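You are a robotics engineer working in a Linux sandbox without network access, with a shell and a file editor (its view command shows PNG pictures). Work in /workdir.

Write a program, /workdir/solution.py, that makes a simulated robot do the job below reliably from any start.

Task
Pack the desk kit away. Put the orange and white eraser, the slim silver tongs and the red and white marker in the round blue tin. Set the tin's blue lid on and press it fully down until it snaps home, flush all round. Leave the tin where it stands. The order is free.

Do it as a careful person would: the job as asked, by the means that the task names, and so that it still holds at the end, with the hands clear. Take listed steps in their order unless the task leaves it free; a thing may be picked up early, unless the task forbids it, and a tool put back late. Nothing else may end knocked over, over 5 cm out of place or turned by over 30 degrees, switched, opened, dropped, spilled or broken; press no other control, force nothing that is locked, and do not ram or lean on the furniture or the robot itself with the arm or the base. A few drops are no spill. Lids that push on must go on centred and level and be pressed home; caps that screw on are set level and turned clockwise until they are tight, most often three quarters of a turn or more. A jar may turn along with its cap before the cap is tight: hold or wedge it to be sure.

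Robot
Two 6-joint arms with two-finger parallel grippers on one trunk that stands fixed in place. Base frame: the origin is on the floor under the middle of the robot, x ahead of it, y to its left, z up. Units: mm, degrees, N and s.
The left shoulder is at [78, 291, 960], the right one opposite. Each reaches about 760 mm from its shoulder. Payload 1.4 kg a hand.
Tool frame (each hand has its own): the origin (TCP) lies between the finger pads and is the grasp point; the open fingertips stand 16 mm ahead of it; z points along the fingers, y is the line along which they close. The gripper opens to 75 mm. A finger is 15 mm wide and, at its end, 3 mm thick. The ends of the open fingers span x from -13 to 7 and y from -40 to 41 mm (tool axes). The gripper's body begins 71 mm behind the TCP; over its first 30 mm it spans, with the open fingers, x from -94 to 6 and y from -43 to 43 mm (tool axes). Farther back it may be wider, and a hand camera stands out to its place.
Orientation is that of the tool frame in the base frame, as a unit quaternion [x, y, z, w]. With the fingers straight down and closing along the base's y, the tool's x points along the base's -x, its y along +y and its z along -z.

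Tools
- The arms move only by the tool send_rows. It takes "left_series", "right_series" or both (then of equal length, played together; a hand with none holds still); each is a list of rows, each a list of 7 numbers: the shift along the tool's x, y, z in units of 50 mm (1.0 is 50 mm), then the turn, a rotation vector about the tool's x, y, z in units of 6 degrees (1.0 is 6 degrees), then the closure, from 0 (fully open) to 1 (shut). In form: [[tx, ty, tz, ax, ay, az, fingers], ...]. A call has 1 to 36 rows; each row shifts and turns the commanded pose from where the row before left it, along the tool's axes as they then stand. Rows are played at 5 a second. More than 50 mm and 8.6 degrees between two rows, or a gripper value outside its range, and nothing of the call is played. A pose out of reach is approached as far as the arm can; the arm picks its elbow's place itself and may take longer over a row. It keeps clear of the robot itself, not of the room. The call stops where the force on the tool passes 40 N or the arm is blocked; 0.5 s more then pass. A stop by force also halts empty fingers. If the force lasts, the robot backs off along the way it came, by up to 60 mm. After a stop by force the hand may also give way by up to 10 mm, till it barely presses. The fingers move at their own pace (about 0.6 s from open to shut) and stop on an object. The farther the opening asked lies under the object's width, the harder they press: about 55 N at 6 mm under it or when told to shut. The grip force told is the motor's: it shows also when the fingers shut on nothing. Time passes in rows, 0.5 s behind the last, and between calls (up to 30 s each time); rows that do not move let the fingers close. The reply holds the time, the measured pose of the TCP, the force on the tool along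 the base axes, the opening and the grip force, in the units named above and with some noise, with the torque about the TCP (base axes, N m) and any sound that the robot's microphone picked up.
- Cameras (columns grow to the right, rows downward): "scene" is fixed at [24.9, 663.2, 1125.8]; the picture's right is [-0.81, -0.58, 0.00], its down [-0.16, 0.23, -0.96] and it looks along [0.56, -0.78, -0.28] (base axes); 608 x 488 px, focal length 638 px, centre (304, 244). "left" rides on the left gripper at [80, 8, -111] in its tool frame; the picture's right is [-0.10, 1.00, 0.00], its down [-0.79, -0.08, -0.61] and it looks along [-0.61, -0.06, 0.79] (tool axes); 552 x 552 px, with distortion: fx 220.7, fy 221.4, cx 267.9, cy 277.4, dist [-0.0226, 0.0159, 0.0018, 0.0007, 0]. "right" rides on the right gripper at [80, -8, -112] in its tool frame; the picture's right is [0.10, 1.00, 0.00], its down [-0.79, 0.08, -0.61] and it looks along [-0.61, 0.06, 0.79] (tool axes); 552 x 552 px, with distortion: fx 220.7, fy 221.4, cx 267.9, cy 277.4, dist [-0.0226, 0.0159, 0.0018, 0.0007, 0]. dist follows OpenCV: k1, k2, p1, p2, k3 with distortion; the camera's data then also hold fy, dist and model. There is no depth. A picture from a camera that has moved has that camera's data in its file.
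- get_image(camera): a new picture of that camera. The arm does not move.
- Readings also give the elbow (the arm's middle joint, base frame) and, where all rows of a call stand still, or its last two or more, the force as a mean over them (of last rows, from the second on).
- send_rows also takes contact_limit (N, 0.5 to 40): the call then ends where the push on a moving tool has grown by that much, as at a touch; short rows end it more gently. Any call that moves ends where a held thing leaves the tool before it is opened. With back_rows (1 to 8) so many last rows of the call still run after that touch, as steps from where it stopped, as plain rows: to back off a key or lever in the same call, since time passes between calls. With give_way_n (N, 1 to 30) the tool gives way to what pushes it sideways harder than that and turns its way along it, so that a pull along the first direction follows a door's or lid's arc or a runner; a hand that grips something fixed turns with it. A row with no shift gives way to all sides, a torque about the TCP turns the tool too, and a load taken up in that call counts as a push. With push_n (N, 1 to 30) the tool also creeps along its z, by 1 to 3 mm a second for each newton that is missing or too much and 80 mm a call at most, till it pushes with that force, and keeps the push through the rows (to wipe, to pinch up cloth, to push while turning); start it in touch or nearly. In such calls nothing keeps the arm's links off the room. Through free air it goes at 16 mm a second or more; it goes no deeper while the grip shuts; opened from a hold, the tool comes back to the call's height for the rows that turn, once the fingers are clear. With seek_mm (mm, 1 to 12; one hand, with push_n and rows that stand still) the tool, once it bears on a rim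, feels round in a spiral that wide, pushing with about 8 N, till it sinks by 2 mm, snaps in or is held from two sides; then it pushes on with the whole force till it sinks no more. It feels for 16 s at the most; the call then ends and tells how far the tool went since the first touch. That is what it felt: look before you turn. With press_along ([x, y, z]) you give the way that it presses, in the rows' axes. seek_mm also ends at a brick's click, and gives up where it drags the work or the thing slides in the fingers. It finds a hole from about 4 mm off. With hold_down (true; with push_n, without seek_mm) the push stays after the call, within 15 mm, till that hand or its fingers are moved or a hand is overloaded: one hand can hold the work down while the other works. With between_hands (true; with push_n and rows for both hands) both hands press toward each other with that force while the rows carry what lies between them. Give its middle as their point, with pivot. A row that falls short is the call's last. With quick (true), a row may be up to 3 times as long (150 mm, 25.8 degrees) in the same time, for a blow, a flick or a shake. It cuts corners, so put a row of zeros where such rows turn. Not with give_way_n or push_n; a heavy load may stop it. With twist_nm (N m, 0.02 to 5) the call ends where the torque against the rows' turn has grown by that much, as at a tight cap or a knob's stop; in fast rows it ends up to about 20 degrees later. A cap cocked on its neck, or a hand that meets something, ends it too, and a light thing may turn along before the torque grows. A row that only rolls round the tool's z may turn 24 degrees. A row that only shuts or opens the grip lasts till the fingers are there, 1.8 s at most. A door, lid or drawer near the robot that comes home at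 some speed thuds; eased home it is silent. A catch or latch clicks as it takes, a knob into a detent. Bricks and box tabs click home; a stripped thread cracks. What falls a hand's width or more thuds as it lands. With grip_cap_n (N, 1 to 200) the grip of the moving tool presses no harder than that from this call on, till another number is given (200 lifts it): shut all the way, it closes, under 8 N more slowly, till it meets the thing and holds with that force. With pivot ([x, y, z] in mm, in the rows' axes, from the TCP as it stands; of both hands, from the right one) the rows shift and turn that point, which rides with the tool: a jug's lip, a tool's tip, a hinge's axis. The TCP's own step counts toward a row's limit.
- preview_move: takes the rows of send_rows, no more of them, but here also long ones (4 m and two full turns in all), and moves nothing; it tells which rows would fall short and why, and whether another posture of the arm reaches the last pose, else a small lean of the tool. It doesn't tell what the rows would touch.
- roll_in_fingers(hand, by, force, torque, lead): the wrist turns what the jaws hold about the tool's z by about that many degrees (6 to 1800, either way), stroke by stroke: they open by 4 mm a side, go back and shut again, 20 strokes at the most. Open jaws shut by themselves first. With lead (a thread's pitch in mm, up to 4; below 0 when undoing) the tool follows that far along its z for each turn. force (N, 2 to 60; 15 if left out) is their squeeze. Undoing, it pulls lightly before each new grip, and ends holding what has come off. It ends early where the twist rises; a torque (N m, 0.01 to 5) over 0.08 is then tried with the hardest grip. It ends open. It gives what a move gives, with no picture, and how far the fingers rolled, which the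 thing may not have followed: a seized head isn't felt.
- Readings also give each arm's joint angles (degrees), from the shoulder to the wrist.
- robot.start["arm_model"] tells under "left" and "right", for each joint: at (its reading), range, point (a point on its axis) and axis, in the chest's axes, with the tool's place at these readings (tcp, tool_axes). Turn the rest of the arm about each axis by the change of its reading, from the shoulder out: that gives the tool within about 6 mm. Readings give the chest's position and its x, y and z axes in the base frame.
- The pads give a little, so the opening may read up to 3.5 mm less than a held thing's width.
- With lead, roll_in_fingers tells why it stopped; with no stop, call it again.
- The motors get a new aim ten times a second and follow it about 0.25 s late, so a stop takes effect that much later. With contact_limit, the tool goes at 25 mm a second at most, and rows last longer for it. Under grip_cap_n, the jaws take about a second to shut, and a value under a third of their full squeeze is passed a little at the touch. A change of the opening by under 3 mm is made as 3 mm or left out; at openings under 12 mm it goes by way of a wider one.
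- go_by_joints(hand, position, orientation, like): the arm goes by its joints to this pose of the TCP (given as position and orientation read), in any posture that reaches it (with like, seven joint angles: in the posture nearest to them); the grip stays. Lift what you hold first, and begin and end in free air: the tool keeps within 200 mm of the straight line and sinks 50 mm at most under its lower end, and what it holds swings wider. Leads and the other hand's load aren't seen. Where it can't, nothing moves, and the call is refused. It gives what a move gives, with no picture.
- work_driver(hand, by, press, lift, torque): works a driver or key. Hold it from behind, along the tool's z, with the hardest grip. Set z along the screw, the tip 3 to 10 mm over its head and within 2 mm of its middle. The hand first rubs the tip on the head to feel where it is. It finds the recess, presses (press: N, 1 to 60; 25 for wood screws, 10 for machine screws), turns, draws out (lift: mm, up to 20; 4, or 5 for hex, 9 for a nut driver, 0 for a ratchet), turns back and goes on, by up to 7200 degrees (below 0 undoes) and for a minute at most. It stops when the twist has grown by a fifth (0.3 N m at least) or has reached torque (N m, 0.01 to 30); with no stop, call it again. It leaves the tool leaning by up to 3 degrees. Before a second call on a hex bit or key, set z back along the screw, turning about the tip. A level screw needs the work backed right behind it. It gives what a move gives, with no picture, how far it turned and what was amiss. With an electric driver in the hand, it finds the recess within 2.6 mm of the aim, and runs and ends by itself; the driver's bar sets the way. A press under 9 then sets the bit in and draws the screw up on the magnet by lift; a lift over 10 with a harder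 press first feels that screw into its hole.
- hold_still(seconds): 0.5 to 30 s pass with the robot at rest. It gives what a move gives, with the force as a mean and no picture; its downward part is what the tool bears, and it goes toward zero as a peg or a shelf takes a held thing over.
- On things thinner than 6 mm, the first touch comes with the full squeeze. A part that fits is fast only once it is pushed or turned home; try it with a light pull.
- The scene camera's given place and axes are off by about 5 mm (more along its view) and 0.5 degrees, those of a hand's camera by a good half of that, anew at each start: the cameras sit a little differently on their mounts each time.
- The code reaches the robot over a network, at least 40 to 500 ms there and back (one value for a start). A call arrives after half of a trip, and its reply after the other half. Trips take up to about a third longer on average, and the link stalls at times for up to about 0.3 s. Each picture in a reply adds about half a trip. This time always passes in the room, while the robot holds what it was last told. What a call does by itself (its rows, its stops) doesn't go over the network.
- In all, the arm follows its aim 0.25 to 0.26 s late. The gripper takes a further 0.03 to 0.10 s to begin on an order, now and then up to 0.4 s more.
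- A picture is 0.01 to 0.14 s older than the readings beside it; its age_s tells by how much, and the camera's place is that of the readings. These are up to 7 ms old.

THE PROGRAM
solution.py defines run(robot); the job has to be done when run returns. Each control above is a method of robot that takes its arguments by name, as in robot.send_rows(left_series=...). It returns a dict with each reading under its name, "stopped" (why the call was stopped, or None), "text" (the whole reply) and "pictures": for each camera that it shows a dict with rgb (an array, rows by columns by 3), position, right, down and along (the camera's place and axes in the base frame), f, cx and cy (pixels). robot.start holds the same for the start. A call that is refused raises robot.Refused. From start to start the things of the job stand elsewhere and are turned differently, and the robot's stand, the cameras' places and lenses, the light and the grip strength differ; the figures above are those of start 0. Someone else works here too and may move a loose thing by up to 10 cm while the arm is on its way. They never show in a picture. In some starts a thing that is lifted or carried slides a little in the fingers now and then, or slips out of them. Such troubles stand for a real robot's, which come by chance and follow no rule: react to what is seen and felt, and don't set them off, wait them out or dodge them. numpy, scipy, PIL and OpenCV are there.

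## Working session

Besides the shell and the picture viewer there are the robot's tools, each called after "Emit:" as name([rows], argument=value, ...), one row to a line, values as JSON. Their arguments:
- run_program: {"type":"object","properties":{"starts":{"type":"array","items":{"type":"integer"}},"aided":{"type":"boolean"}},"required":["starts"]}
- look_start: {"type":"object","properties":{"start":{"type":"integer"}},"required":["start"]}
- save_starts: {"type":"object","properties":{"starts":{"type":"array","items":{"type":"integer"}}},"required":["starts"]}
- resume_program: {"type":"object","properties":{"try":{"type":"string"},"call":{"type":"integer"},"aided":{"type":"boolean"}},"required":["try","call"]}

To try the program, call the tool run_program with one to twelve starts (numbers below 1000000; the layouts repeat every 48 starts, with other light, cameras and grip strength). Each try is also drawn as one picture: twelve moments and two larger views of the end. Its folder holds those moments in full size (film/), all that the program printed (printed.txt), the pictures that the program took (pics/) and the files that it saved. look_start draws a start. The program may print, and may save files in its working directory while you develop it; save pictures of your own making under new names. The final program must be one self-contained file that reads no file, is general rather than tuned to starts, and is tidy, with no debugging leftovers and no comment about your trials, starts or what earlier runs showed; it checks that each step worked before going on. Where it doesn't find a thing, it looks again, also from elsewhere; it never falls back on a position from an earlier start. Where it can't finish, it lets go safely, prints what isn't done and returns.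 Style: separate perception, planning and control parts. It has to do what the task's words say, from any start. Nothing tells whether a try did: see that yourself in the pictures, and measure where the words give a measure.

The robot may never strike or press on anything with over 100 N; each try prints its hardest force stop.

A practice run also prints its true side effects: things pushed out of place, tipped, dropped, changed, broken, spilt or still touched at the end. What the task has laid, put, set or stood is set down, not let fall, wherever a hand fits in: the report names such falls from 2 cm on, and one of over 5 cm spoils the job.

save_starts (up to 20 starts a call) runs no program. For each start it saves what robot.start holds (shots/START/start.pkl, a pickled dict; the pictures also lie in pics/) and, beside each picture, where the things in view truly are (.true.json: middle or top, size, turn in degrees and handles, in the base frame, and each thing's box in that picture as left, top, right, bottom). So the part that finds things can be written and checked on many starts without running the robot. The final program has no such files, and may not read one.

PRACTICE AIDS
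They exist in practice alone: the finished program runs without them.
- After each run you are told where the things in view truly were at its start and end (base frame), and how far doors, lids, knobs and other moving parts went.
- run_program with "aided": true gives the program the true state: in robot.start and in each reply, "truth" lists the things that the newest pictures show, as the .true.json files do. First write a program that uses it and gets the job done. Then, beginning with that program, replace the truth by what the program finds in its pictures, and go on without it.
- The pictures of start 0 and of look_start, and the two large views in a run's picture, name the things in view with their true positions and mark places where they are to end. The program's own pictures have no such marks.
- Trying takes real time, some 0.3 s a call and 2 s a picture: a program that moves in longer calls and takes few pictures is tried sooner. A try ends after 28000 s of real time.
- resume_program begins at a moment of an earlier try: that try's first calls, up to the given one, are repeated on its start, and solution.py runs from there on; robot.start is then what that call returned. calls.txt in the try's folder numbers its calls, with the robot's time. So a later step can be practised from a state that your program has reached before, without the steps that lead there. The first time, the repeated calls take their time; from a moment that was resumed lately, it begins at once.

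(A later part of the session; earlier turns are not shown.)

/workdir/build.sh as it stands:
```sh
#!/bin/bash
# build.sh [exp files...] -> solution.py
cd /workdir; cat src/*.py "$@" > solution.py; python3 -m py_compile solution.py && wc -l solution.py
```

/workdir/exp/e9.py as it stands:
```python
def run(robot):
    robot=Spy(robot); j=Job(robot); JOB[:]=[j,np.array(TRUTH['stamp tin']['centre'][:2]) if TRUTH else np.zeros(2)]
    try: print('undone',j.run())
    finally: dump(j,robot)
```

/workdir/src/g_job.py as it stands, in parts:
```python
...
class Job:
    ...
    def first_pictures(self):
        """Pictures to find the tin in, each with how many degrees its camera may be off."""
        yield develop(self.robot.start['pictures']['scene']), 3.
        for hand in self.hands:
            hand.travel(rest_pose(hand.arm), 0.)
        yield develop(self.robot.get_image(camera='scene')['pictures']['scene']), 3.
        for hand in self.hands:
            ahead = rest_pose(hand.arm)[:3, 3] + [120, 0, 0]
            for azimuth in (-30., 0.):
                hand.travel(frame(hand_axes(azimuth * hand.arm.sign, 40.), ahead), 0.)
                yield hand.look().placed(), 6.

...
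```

Emit:
run_program(starts=[1035,485,486,500,520], aided=true)

```text
start 1035: the program ran to its end; ended at 127 s after 81 calls; force stops 0; side effects: none; picture: runs/042_start1035/film.png
truly, at the start (base frame, mm): eraser middle [376.0, -96.0, 731.0], turned 96.0 degrees; stamp tin middle [568.0, -50.0, 767.0], turned 180.0 degrees; stamp tongs middle [404.0, 206.0, 726.0], turned 64.0 degrees; marker pen middle [531.0, 209.0, 734.0], turned 40.0 degrees; lid middle [518.0, -290.0, 742.0], turned 180.0 degrees; stamp tongs leg middle [413.0, 201.0, 731.0], turned to -0.0 degrees (shut 0.0, open 4.0); hole punch lever middle [588.0, -40.0, 787.0], turned to -0.0 degrees (shut 0.0, open 16.0); hole punch middle [588.0, -50.0, 748.0], turned 180.0 degrees
truly, at the end (base frame, mm): eraser middle [376.0, -96.0, 731.0], turned 96.0 degrees; stamp tin middle [568.0, -50.0, 767.0], turned 180.0 degrees; stamp tongs middle [404.0, 206.0, 726.0], turned 64.0 degrees; marker pen middle [531.0, 209.0, 734.0], turned 40.0 degrees; lid middle [518.0, -290.0, 742.0], turned 180.0 degrees; hole punch lever middle [588.0, -40.0, 787.0], turned to -0.0 degrees (shut 0.0, open 16.0); hole punch middle [588.0, -50.0, 748.0], turned 180.0 degrees; stamp tongs leg middle [413.0, 201.0, 731.0], turned to -0.0 degrees (shut 0.0, open 4.0); rubber stamp middle [768.0, -250.0, 764.0], turned 180.0 degrees
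truly, parts that move: stamp tongs leg turns from 0 (shut) to 4 (open) degrees: -0 at the start, -0 to -0 on the way, -0 at the end; hole punch lever turns from 0 (shut) to 16 (open) degrees: -0 at the start, -0 to -0 on the way, -0 at the end
True [565.3 -49.5 810.4]
[10 #8] first picture 2 [557.4 -44.2 809.5] True [568.0, -50.0, 767.0]
[42 #32] cal left [565.3 -49.5 810.4] [-1.1 -2.5  1.5]
[90 #67] cal right [565.3 -49.5 810.4] [-2.3  0.5  1.4]
[100 #73] found eraser 0.92
[100 #73] found tongs 0.76
[100 #73] found marker 0.89

start 485: the program crashed; ended at 211 s after 153 calls; force stops 0; side effects: none; picture: runs/042_start485/film.png
truly, at the start (base frame, mm): eraser middle [287.0, 308.0, 731.0], turned -30.0 degrees; stamp tin middle [392.0, 414.0, 767.0], turned -135.0 degrees; stamp tongs middle [190.0, 465.0, 726.0], turned 45.0 degrees; marker pen middle [333.0, 644.0, 734.0], turned 17.0 degrees; lid middle [527.0, 209.0, 742.0], turned -135.0 degrees; hole punch lever middle [399.0, 435.0, 787.0], turned to -0.0 degrees (shut 0.0, open 16.0); hole punch middle [407.0, 428.0, 748.0], turned -135.0 degrees; stamp tongs leg middle [197.0, 458.0, 731.0], turned to -0.0 degrees (shut 0.0, open 4.0)
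truly, at the end (base frame, mm): eraser middle [287.0, 308.0, 731.0], turned -30.0 degrees; stamp tin middle [392.0, 414.0, 767.0], turned -135.0 degrees; stamp tongs middle [190.0, 465.0, 726.0], turned 45.0 degrees; marker pen middle [333.0, 644.0, 734.0], turned 17.0 degrees; lid middle [527.0, 209.0, 742.0], turned -135.0 degrees; hole punch lever middle [399.0, 435.0, 787.0], turned to -0.0 degrees (shut 0.0, open 16.0); hole punch middle [407.0, 428.0, 748.0], turned -135.0 degrees; stamp tongs leg middle [197.0, 458.0, 731.0], turned to -0.0 degrees (shut 0.0, open 4.0); rubber stamp middle [675.0, 414.0, 764.0], turned -135.0 degrees
truly, parts that move: hole punch lever turns from 0 (shut) to 16 (open) degrees: -0 at the start, -0 to -0 on the way, -0 at the end; stamp tongs leg turns from 0 (shut) to 4 (open) degrees: -0 at the start, -0 to -0 on the way, -0 at the end
14.0, 767.0]
[77 #59] first picture 2 [520.7 199.6 789.9] False [392.0, 414.0, 767.0]
[81 #62] first picture 3 [520.7 214.2 802. ] False [392.0, 414.0, 767.0]
[85 #65] first picture 4 [354.3 373.5 812.6] False [392.0, 414.0, 767.0]
[90 #68] first picture 5 [ 739.2 -619.5  873.9] False [392.0, 414.0, 767.0]
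[100 #76] first picture 2 [518.6 203.2 793.4] False [392.0, 414.0, 767.0]
[104 #79] first picture 3 [518.1 215.5 807.1] False [392.0, 414.0, 767.0]
[108 #82] first picture 4 [358.3 390.8 805.9] False [392.0, 414.0, 767.0]
[113 #85] first picture 5 [ 755.4 -635.3  867.9] False [392.0, 414.0, 767.0]
[123 #93] first picture 2 [520. 202. 793.] False [392.0, 414.0, 767.0]
[127 #96] first picture 3 [521.2 213.7 800.6] False [392.0, 414.0, 767.0]
[131 #99] first picture 4 [354.  374.5 812. ] False [392.0, 414.0, 767.0]
[136 #102] first picture 5 [ 749.5 -629.9  874.5] False [392.0, 414.0, 767.0]
[146 #110] first picture 2 [520.6 201.2 791.4] False [392.0, 414.0, 767.0]
[150 #113] first picture 3 [518.6 215.  805.6] False [392.0, 414.0, 767.0]
[155 #116] first picture 4 [354.2 376.5 811.5] False [392.0, 414.0, 767.0]
[159 #119] first picture 5 [ 750.9 -629.9  874.3] False [392.0, 414.0, 767.0]
[169 #127] first picture 2 [525.1 195.5 780.2] False [392.0, 414.0, 767.0]
[173 #130] first picture 3 [516.6 215.6 808.5] False [392.0, 414.0, 767.0]
[178 #133] first picture 4 [353.6 375.3 811.9] False [392.0, 414.0, 767.0]
[182 #136] first picture 5 [ 735.9 -617.2  876.1] False [392.0, 414.0, 767.0]
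[198 #144] first picture 2 [520. 202. 793.] False [392.0, 414.0, 767.0]
[202 #147] first picture 3 [520.2 213.6 802.6] False [392.0, 414.0, 767.0]
[206 #150] first picture 4 [354.4 373.2 814.2] False [392.0, 414.0, 767.0]
[210 #153] first picture 5 [ 760.9 -638.9  867.4] False [392.0, 414.0, 767.0]

Traceback (most recent call last):
  File "solution.py", line 2107, in run
    finally: dump(j,robot)
             ~~~~^^^^^^^^^
  File "solution.py", line 2064, in dump
    pickle.dump(dict(log=LOG,punch=job.desk.punch_yaw,start=st,rim=job.desk.rim,scene_pose=None,arms={h.side:(h.arm.errors,h.arm.mount_shift) for h in job.hands}),open('log.pkl','wb'))
                                   ^^^^^^^^^^^^^^^^^^
AttributeError: 'NoneType' object has no attribute 'punch_yaw'

start 486: the program ran to its end; ended at 125 s after 81 calls; force stops 0; side effects: none; picture: runs/042_start486/film.png
truly, at the start (base frame, mm): eraser middle [420.0, 37.0, 731.0], turned -140.0 degrees; stamp tin middle [532.0, -62.0, 767.0], turned 135.0 degrees; stamp tongs middle [627.0, 53.0, 726.0], turned 64.0 degrees; marker pen middle [642.0, 110.0, 734.0], turned 131.0 degrees; lid middle [327.0, -197.0, 742.0], turned 135.0 degrees; hole punch lever middle [553.0, -69.0, 787.0], turned to -0.0 degrees (shut 0.0, open 16.0); hole punch middle [546.0, -76.0, 748.0], turned 135.0 degrees; rubber stamp middle [532.0, -345.0, 764.0], turned 135.0 degrees
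truly, at the end (base frame, mm): eraser middle [420.0, 37.0, 731.0], turned -140.0 degrees; stamp tin middle [532.0, -62.0, 767.0], turned 135.0 degrees; stamp tongs middle [627.0, 53.0, 726.0], turned 64.0 degrees; marker pen middle [642.0, 110.0, 734.0], turned 131.0 degrees; lid middle [327.0, -197.0, 742.0], turned 135.0 degrees; hole punch lever middle [553.0, -69.0, 787.0], turned to -0.0 degrees (shut 0.0, open 16.0); hole punch middle [546.0, -76.0, 748.0], turned 135.0 degrees; stamp tongs leg middle [636.0, 49.0, 731.0], turned to -0.0 degrees (shut 0.0, open 4.0); rubber stamp middle [532.0, -345.0, 764.0], turned 135.0 degrees
truly, parts that move: hole punch lever turns from 0 (shut) to 16 (open) degrees: -0 at the start, -0 to -0 on the way, -0 at the end; stamp tongs leg turns from 0 (shut) to 4 (open) degrees: -0 at the start, -0 to -0 on the way, -0 at the end
True [531.3 -59.8 812.4]
[9 #8] first picture 2 [547.6 -48.8 830. ] True [532.0, -62.0, 767.0]
[42 #32] cal left [531.3 -59.8 812.4] [ 5.2  3.1 -0.4]
[90 #67] cal right [531.3 -59.8 812.4] [ 0.9 -1.1  0.6]
[100 #73] found eraser 0.89
[100 #73] found tongs 0.88
[100 #73] found marker 0.83

start 500: the program ran to its end; ended at 159 s after 84 calls; force stops 0; side effects: none; picture: runs/042_start500/film.png
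truly, at the start (base frame, mm): eraser middle [528.0, 48.0, 731.0], turned -85.0 degrees; stamp tin middle [656.0, 50.0, 767.0], turned 180.0 degrees; stamp tongs middle [530.0, 224.0, 726.0], turned -179.0 degrees; marker pen middle [730.0, 244.0, 734.0], turned 115.0 degrees; lid middle [606.0, -190.0, 742.0], turned 180.0 degrees; stamp tongs leg middle [530.0, 234.0, 731.0], turned to -0.0 degrees (shut 0.0, open 4.0)
truly, at the end (base frame, mm): eraser middle [528.0, 48.0, 731.0], turned -85.0 degrees; stamp tin middle [656.0, 50.0, 767.0], turned 180.0 degrees; stamp tongs middle [530.0, 224.0, 726.0], turned -179.0 degrees; marker pen middle [730.0, 244.0, 734.0], turned 115.0 degrees; lid middle [606.0, -190.0, 742.0], turned 180.0 degrees; hole punch lever middle [676.0, 60.0, 787.0], turned to -0.0 degrees (shut 0.0, open 16.0); hole punch middle [676.0, 50.0, 748.0], turned 180.0 degrees; stamp tongs leg middle [530.0, 234.0, 731.0], turned to -0.0 degrees (shut 0.0, open 4.0); rubber stamp middle [856.0, -150.0, 764.0], turned 180.0 degrees
truly, parts that move: stamp tongs leg turns from 0 (shut) to 4 (open) degrees: -0 at the start, -0 to -0 on the way, -0 at the end; hole punch lever turns from 0 (shut) to 16 (open) degrees: -0 at the start, -0 to -0 on the way, -0 at the end
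True [657.1  52.3 812.4]
[11 #8] first picture 2 [644.4  71.7 831.5] False [656.0, 50.0, 767.0]
[17 #11] first picture 3 [657.6  55.5 828.2] True [656.0, 50.0, 767.0]
[58 #35] cal left [657.1  52.3 812.4] [1.1 1.3 1.7]
[118 #70] cal right [657.1  52.3 812.4] [ 3.4  1.7 -2. ]
[131 #76] found eraser 0.93
[131 #76] found tongs 0.87
[131 #76] found marker 0.69

start 520: the program ran to its end; ended at 156 s after 92 calls; force stops 0; side effects: none; picture: runs/042_start520/film.png
truly, at the start (base frame, mm): eraser middle [589.0, -101.0, 731.0], turned -86.0 degrees; stamp tin middle [717.0, -50.0, 767.0], turned 180.0 degrees; stamp tongs middle [518.0, 199.0, 726.0], turned -143.0 degrees; marker pen middle [720.0, 185.0, 734.0], turned -156.0 degrees; lid middle [667.0, -290.0, 742.0], turned 180.0 degrees; stamp tongs leg middle [512.0, 207.0, 731.0], turned to -0.0 degrees (shut 0.0, open 4.0)
truly, at the end (base frame, mm): eraser middle [589.0, -101.0, 731.0], turned -86.0 degrees; stamp tin middle [717.0, -50.0, 767.0], turned 180.0 degrees; stamp tongs middle [518.0, 199.0, 726.0], turned -143.0 degrees; marker pen middle [720.0, 185.0, 734.0], turned -156.0 degrees; lid middle [667.0, -290.0, 742.0], turned 180.0 degrees; hole punch lever middle [737.0, -40.0, 787.0], turned to -0.0 degrees (shut 0.0, open 16.0); stamp tongs leg middle [512.0, 207.0, 731.0], turned to -0.0 degrees (shut 0.0, open 4.0); hole punch middle [737.0, -50.0, 748.0], turned 180.0 degrees
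truly, parts that move: stamp tongs leg turns from 0 (shut) to 4 (open) degrees: -0 at the start, -0 to -0 on the way, -0 at the end; hole punch lever turns from 0 (shut) to 16 (open) degrees: -0 at the start, -0 to -0 on the way, -0 at the end
True [704.1 -52.3 805.9]
[10 #8] first picture 2 [718.7 -11.6 828.2] False [717.0, -50.0, 767.0]
[15 #11] first picture 3 [736.6 -32.4 831.8] False [717.0, -50.0, 767.0]
[19 #14] first picture 4 [697.5 -38.5 851.5] False [717.0, -50.0, 767.0]
[24 #17] first picture 5 [689.5 -33.5 834.5] True [717.0, -50.0, 767.0]
[62 #43] cal left [704.1 -52.3 805.9] [-0.2  1.2  2.1]
[115 #78] cal right [704.1 -52.3 805.9] [ 0.4 -2.4  2.9]
[126 #84] found eraser 0.82
[126 #84] found tongs 0.79
[126 #84] found marker 0.88
```

```bash
cd /workdir; sed -i 's/for azimuth in (-30., 0.):/for azimuth in (-30., 0., 35.):/' src/g_job.py; ./build.sh exp/log.py exp/e9.py
```

```text
2099 solution.py
```

Emit:
run_program(starts=[554,560,561,562,563,564,565,566,567,568,569,570], aided=true)

```text
start 554: the program ran to its end; ended at 530 s after 269 calls; force stops 0; side effects: none; picture: runs/043_start554/film.png
truly, at the start (base frame, mm): eraser middle [433.0, -99.0, 731.0], turned 64.0 degrees; stamp tin middle [570.0, -108.0, 767.0], turned 180.0 degrees; stamp tongs middle [441.0, 141.0, 726.0], turned 114.0 degrees; marker pen middle [583.0, 71.0, 734.0], turned 151.0 degrees; lid middle [520.0, -348.0, 742.0], turned 180.0 degrees; stamp tongs leg middle [450.0, 145.0, 731.0], turned to -0.0 degrees (shut 0.0, open 4.0); hole punch lever middle [590.0, -98.0, 787.0], turned to -0.0 degrees (shut 0.0, open 16.0); hole punch middle [590.0, -108.0, 748.0], turned 180.0 degrees
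truly, at the end (base frame, mm): eraser middle [580.0, -183.0, 735.0], turned 13.0 degrees; stamp tin middle [570.0, -108.0, 767.0], turned -180.0 degrees; marker pen middle [561.0, -164.0, 757.0], turned 171.0 degrees; lid middle [570.0, -109.0, 814.0], turned -153.0 degrees; stamp tongs leg middle [559.0, -169.0, 745.0], turned to 0.3 degrees (shut 0.0, open 4.0); hole punch lever middle [590.0, -98.0, 787.0], turned to -0.0 degrees (shut 0.0, open 16.0)
truly, parts that move: stamp tongs leg turns from 0 (shut) to 4 (open) degrees: -0 at the start, -0 to 4.1 on the way, 0.3 at the end; hole punch lever turns from 0 (shut) to 16 (open) degrees: -0 at the start, -0 to -0 on the way, -0 at the end
tongs: it slipped out of the fingers
undone []

start 560: the program ran to its end; ended at 497 s after 233 calls; force stops 0; side effects: eraser was let fall 2 cm into its place; picture: runs/043_start560/film.png
truly, at the start (base frame, mm): eraser middle [479.0, -36.0, 731.0], turned -78.0 degrees; stamp tin middle [620.0, 52.0, 767.0], turned 180.0 degrees; stamp tongs middle [475.0, 229.0, 726.0], turned 11.0 degrees; marker pen middle [599.0, 221.0, 734.0], turned 26.0 degrees; lid middle [570.0, -188.0, 742.0], turned 180.0 degrees; stamp tongs leg middle [477.0, 219.0, 731.0], turned to -0.0 degrees (shut 0.0, open 4.0); hole punch lever middle [640.0, 62.0, 787.0], turned to -0.0 degrees (shut 0.0, open 16.0); hole punch middle [640.0, 52.0, 748.0], turned 180.0 degrees
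truly, at the end (base frame, mm): stamp tin middle [620.0, 52.0, 767.0], turned -180.0 degrees; lid middle [620.0, 52.0, 814.0], turned -160.0 degrees
truly, parts that move: stamp tongs leg turns from 0 (shut) to 4 (open) degrees: -0 at the start, -0 to 3.6 on the way, -0 at the end; hole punch lever turns from 0 (shut) to 16 (open) degrees: -0 at the start, -0 to -0 on the way, -0 at the end
undone []

start 561: the program ran to its end; ended at 411 s after 216 calls; force stops 0; side effects: none; picture: runs/043_start561/film.png
truly, at the start (base frame, mm): eraser middle [437.0, -128.0, 731.0], turned 101.0 degrees; stamp tin middle [570.0, -80.0, 767.0], turned 180.0 degrees; stamp tongs middle [463.0, 177.0, 726.0], turned 18.0 degrees; marker pen middle [575.0, 144.0, 734.0], turned -146.0 degrees; lid middle [520.0, -320.0, 742.0], turned 180.0 degrees; stamp tongs leg middle [466.0, 167.0, 731.0], turned to -0.0 degrees (shut 0.0, open 4.0); hole punch lever middle [590.0, -70.0, 787.0], turned to -0.0 degrees (shut 0.0, open 16.0); hole punch middle [590.0, -80.0, 748.0], turned 180.0 degrees
truly, at the end (base frame, mm): eraser middle [570.0, -146.0, 754.0], turned -90.0 degrees; stamp tin middle [570.0, -80.0, 767.0], turned 180.0 degrees; stamp tongs middle [559.0, -115.0, 768.0], turned 86.0 degrees; marker pen middle [572.0, -117.0, 782.0], turned 176.0 degrees; lid middle [570.0, -80.0, 814.0], turned -153.0 degrees; stamp tongs leg middle [569.0, -116.0, 773.0], turned to 0.5 degrees (shut 0.0, open 4.0)
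truly, parts that move: stamp tongs leg turns from 0 (shut) to 4 (open) degrees: -0 at the start, -0 to 2.8 on the way, 0.5 at the end; hole punch lever turns from 0 (shut) to 16 (open) degrees: -0 at the start, -0 to -0 on the way, -0 at the end
undone []

start 562: the program ran to its end; ended at 513 s after 225 calls; force stops 0; side effects: none; picture: runs/043_start562/film.png
truly, at the start (base frame, mm): eraser middle [471.0, -64.0, 731.0], turned -101.0 degrees; stamp tin middle [620.0, -38.0, 767.0], turned 180.0 degrees; stamp tongs middle [468.0, 153.0, 726.0], turned -170.0 degrees; marker pen middle [710.0, 249.0, 734.0], turned -32.0 degrees; lid middle [570.0, -278.0, 742.0], turned 180.0 degrees; stamp tongs leg middle [466.0, 163.0, 731.0], turned to -0.0 degrees (shut 0.0, open 4.0); hole punch lever middle [640.0, -28.0, 787.0], turned to -0.0 degrees (shut 0.0, open 16.0)
truly, at the end (base frame, mm): eraser middle [619.0, -106.0, 735.0], turned -176.0 degrees; stamp tin middle [620.0, -38.0, 767.0], turned 180.0 degrees; stamp tongs middle [612.0, -105.0, 745.0], turned 93.0 degrees; marker pen middle [616.0, -95.0, 753.0], turned -6.0 degrees; lid middle [620.0, -37.0, 814.0], turned -157.0 degrees
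truly, parts that move: stamp tongs leg turns from 0 (shut) to 4 (open) degrees: -0 at the start, -0 to 2.2 on the way, -0 at the end; hole punch lever turns from 0 (shut) to 16 (open) degrees: -0 at the start, -0 to -0 on the way, -0 at the end
undone []

start 563: the program ran to its end; ended at 545 s after 243 calls; force stops 0; side effects: none; picture: runs/043_start563/film.png
truly, at the start (base frame, mm): eraser middle [510.0, -171.0, 731.0], turned -148.0 degrees; stamp tin middle [709.0, 0.0, 767.0], turned 180.0 degrees; stamp tongs middle [632.0, 273.0, 726.0], turned 95.0 degrees; marker pen middle [707.0, 164.0, 734.0], turned -147.0 degrees; lid middle [659.0, -240.0, 742.0], turned 180.0 degrees
truly, at the end (base frame, mm): eraser middle [732.0, -71.0, 735.0], turned -168.0 degrees; stamp tin middle [709.0, 0.0, 767.0], turned 180.0 degrees; marker pen middle [700.0, -32.0, 779.0], turned 180.0 degrees; lid middle [709.0, 0.0, 813.0], turned -161.0 degrees
truly, parts that move: hole punch lever turns from 0 (shut) to 16 (open) degrees: -0 at the start, -0 to -0 on the way, -0 at the end; stamp tongs leg turns from 0 (shut) to 4 (open) degrees: -0 at the start, -0 to 1.6 on the way, 0.2 at the end
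undone []

start 564: the program ran to its end; ended at 466 s after 240 calls; force stops 0; side effects: none; picture: runs/043_start564/film.png
truly, at the start (base frame, mm): eraser middle [427.0, 65.0, 731.0], turned -75.0 degrees; stamp tin middle [570.0, 28.0, 767.0], turned 180.0 degrees; stamp tongs middle [534.0, 256.0, 726.0], turned -85.0 degrees; marker pen middle [681.0, 215.0, 734.0], turned 75.0 degrees; lid middle [520.0, -212.0, 742.0], turned 180.0 degrees; stamp tongs leg middle [524.0, 255.0, 731.0], turned to -0.0 degrees (shut 0.0, open 4.0); hole punch lever middle [590.0, 38.0, 787.0], turned to -0.0 degrees (shut 0.0, open 16.0); hole punch middle [590.0, 28.0, 748.0], turned 180.0 degrees
truly, at the end (base frame, mm): stamp tin middle [570.0, 28.0, 767.0], turned 180.0 degrees; lid middle [570.0, 28.0, 814.0], turned -158.0 degrees
truly, parts that move: stamp tongs leg turns from 0 (shut) to 4 (open) degrees: -0 at the start, -0 to 4 on the way, 0.4 at the end; hole punch lever turns from 0 (shut) to 16 (open) degrees: -0 at the start, -0 to -0 on the way, -0 at the end
undone []

start 565: the program ran to its end; ended at 474 s after 217 calls; force stops 0; side effects: none; picture: runs/043_start565/film.png
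truly, at the start (base frame, mm): eraser middle [427.0, -26.0, 731.0], turned 72.0 degrees; stamp tin middle [570.0, -33.0, 767.0], turned 180.0 degrees; stamp tongs middle [525.0, 211.0, 726.0], turned -75.0 degrees; marker pen middle [668.0, 239.0, 734.0], turned -172.0 degrees; lid middle [520.0, -273.0, 742.0], turned 180.0 degrees; stamp tongs leg middle [515.0, 208.0, 731.0], turned to -0.0 degrees (shut 0.0, open 4.0); hole punch lever middle [590.0, -23.0, 787.0], turned to -0.0 degrees (shut 0.0, open 16.0); hole punch middle [590.0, -33.0, 748.0], turned 180.0 degrees
truly, at the end (base frame, mm): eraser middle [573.0, -105.0, 740.0], turned -12.0 degrees; stamp tin middle [570.0, -33.0, 767.0], turned -180.0 degrees; stamp tongs middle [580.0, -69.0, 768.0], turned -92.0 degrees; marker pen middle [573.0, -70.0, 782.0], turned 174.0 degrees; lid middle [570.0, -33.0, 813.0], turned -156.0 degrees
truly, parts that move: stamp tongs leg turns from 0 (shut) to 4 (open) degrees: -0 at the start, -0 to 4 on the way, 0.5 at the end; hole punch lever turns from 0 (shut) to 16 (open) degrees: -0 at the start, -0 to -0 on the way, -0 at the end
undone []

start 566: the program ran to its end; ended at 413 s after 215 calls; force stops 0; side effects: none; picture: runs/043_start566/film.png
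truly, at the start (base frame, mm): eraser middle [454.0, -74.0, 731.0], turned 88.0 degrees; stamp tin middle [634.0, -50.0, 767.0], turned 180.0 degrees; stamp tongs middle [457.0, 119.0, 726.0], turned -174.0 degrees; marker pen middle [698.0, 129.0, 734.0], turned -157.0 degrees; lid middle [584.0, -290.0, 742.0], turned 180.0 degrees; stamp tongs leg middle [456.0, 129.0, 731.0], turned to -0.0 degrees (shut 0.0, open 4.0); hole punch lever middle [654.0, -40.0, 787.0], turned to -0.0 degrees (shut 0.0, open 16.0); hole punch middle [654.0, -50.0, 748.0], turned 180.0 degrees
truly, at the end (base frame, mm): eraser middle [640.0, -116.0, 754.0], turned 90.0 degrees; stamp tin middle [634.0, -50.0, 767.0], turned -180.0 degrees; stamp tongs middle [624.0, -83.0, 768.0], turned -93.0 degrees; marker pen middle [638.0, -86.0, 780.0], turned -176.0 degrees; lid middle [634.0, -50.0, 814.0], turned -157.0 degrees
truly, parts that move: stamp tongs leg turns from 0 (shut) to 4 (open) degrees: -0 at the start, -0 to 0.3 on the way, 0.3 at the end; hole punch lever turns from 0 (shut) to 16 (open) degrees: -0 at the start, -0 to -0 on the way, -0 at the end
undone []

start 567: the program ran to its end; ended at 644 s after 281 calls; force stops 0; side effects: none; picture: runs/043_start567/film.png
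truly, at the start (base frame, mm): eraser middle [427.0, -151.0, 731.0], turned 137.0 degrees; stamp tin middle [570.0, -101.0, 767.0], turned 180.0 degrees; stamp tongs middle [425.0, -26.0, 726.0], turned 16.0 degrees; marker pen middle [474.0, 157.0, 734.0], turned -122.0 degrees; lid middle [520.0, -341.0, 742.0], turned 180.0 degrees; stamp tongs leg middle [428.0, -36.0, 731.0], turned to -0.0 degrees (shut 0.0, open 4.0); hole punch lever middle [590.0, -91.0, 787.0], turned to -0.0 degrees (shut 0.0, open 16.0); hole punch middle [590.0, -101.0, 748.0], turned 180.0 degrees
truly, at the end (base frame, mm): eraser middle [579.0, -167.0, 754.0], turned 90.0 degrees; stamp tin middle [570.0, -101.0, 767.0], turned -180.0 degrees; stamp tongs middle [562.0, -136.0, 768.0], turned 87.0 degrees; marker pen middle [572.0, -137.0, 782.0], turned 174.0 degrees; lid middle [570.0, -101.0, 813.0], turned -153.0 degrees; stamp tongs leg middle [572.0, -137.0, 773.0], turned to 0.4 degrees (shut 0.0, open 4.0)
truly, parts that move: stamp tongs leg turns from 0 (shut) to 4 (open) degrees: -0 at the start, -0 to 2.1 on the way, 0.4 at the end; hole punch lever turns from 0 (shut) to 16 (open) degrees: -0 at the start, -0 to -0 on the way, -0 at the end
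eraser: it slipped out of the fingers
tongs: the fingers did not close on it
undone []

start 568: the program ran to its end; ended at 403 s after 216 calls; force stops 0; side effects: none; picture: runs/043_start568/film.png
truly, at the start (base frame, mm): eraser middle [589.0, -101.0, 731.0], turned -86.0 degrees; stamp tin middle [717.0, -50.0, 767.0], turned 180.0 degrees; stamp tongs middle [518.0, 199.0, 726.0], turned -143.0 degrees; marker pen middle [720.0, 185.0, 734.0], turned -156.0 degrees; lid middle [667.0, -290.0, 742.0], turned 180.0 degrees; stamp tongs leg middle [512.0, 207.0, 731.0], turned to -0.0 degrees (shut 0.0, open 4.0)
truly, at the end (base frame, mm): eraser middle [738.0, -121.0, 740.0], turned -165.0 degrees; stamp tin middle [716.0, -50.0, 767.0], turned 180.0 degrees; stamp tongs middle [698.0, -88.0, 768.0], turned -103.0 degrees; marker pen middle [712.0, -107.0, 756.0], turned 175.0 degrees; lid middle [716.0, -49.0, 814.0], turned -160.0 degrees
truly, parts that move: stamp tongs leg turns from 0 (shut) to 4 (open) degrees: -0 at the start, -0 to 3.2 on the way, -0 at the end; hole punch lever turns from 0 (shut) to 16 (open) degrees: -0 at the start, -0 to -0 on the way, -0 at the end
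undone []

start 569: the program ran to its end; ended at 446 s after 226 calls; force stops 0; side effects: eraser was let fall 3 cm into its place; stamp tongs was let fall 3 cm into its place; picture: runs/043_start569/film.png
truly, at the start (base frame, mm): eraser middle [497.0, -103.0, 731.0], turned 76.0 degrees; stamp tin middle [704.0, 0.0, 767.0], turned 180.0 degrees; stamp tongs middle [549.0, 103.0, 726.0], turned -17.0 degrees; marker pen middle [629.0, 254.0, 734.0], turned 24.0 degrees; lid middle [654.0, -240.0, 742.0], turned 180.0 degrees; stamp tongs leg middle [546.0, 93.0, 731.0], turned to -0.0 degrees (shut 0.0, open 4.0)
truly, at the end (base frame, mm): stamp tin middle [704.0, 0.0, 767.0], turned 180.0 degrees; lid middle [704.0, 0.0, 814.0], turned -161.0 degrees
truly, parts that move: stamp tongs leg turns from 0 (shut) to 4 (open) degrees: -0 at the start, -0 to 0.9 on the way, -0 at the end; hole punch lever turns from 0 (shut) to 16 (open) degrees: -0 at the start, -0 to -0 on the way, -0 at the end
undone []

start 570: the program ran to its end; ended at 443 s after 219 calls; force stops 0; side effects: none; picture: runs/043_start570/film.png
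truly, at the start (base frame, mm): eraser middle [468.0, -3.0, 731.0], turned -108.0 degrees; stamp tin middle [620.0, 47.0, 767.0], turned 180.0 degrees; stamp tongs middle [483.0, 256.0, 726.0], turned -137.0 degrees; marker pen middle [721.0, 257.0, 734.0], turned -138.0 degrees; lid middle [570.0, -193.0, 742.0], turned 180.0 degrees; stamp tongs leg middle [476.0, 263.0, 731.0], turned to -0.0 degrees (shut 0.0, open 4.0); hole punch lever middle [640.0, 57.0, 787.0], turned to -0.0 degrees (shut 0.0, open 16.0); hole punch middle [640.0, 47.0, 748.0], turned 180.0 degrees
truly, at the end (base frame, mm): stamp tin middle [620.0, 47.0, 767.0], turned 180.0 degrees; lid middle [620.0, 47.0, 813.0], turned -160.0 degrees
truly, parts that move: stamp tongs leg turns from 0 (shut) to 4 (open) degrees: -0 at the start, -0 to 4 on the way, -0 at the end; hole punch lever turns from 0 (shut) to 16 (open) degrees: -0 at the start, -0 to -0 on the way, -0 at the end
undone []
```

```bash
cd /workdir && ls && wc -l src/*.py && cat build.sh && cat final.py && ls runs | tail -15
```

```text
__pycache__
build.sh
dev
exp
final.py
final_v1.py
pics
runs
shots
solution.py
src
src_bak_0920
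src_bak_1300
src_bak_1500
start0
  274 src/a_geometry.py
  228 src/b_tin.py
  380 src/c_things.py
   91 src/d_paths.py
  416 src/e_plans.py
  201 src/f_hand.py
  449 src/g_job.py
 2039 total
#!/bin/bash
# build.sh [exp files...] -> solution.py
cd /workdir; cat src/*.py "$@" > solution.py; python3 -m py_compile solution.py && wc -l solution.py
"""src/*.py without the development hooks -> solution.py"""
import glob,re,py_compile,sys
text=''.join(open(f).read() for f in sorted(glob.glob('/workdir/src/*.py')))
hook=re.compile(r'^\s*(note|tag|check_held|check_lying|check_inside|check_lid)\(.*\)\s*$')
out='\n'.join(l for l in text.split('\n') if not hook.match(l))
dest=sys.argv[1] if len(sys.argv)>1 else '/workdir/solution.py'
open(dest,'w').write(out); py_compile.compile(dest,doraise=True); print(len(out.split('\n')),'lines')
042_start486
042_start500
042_start520
043_start554
043_start560
043_start561
043_start562
043_start563
043_start564
043_start565
043_start566
043_start567
043_start568
043_start569
043_start570
```

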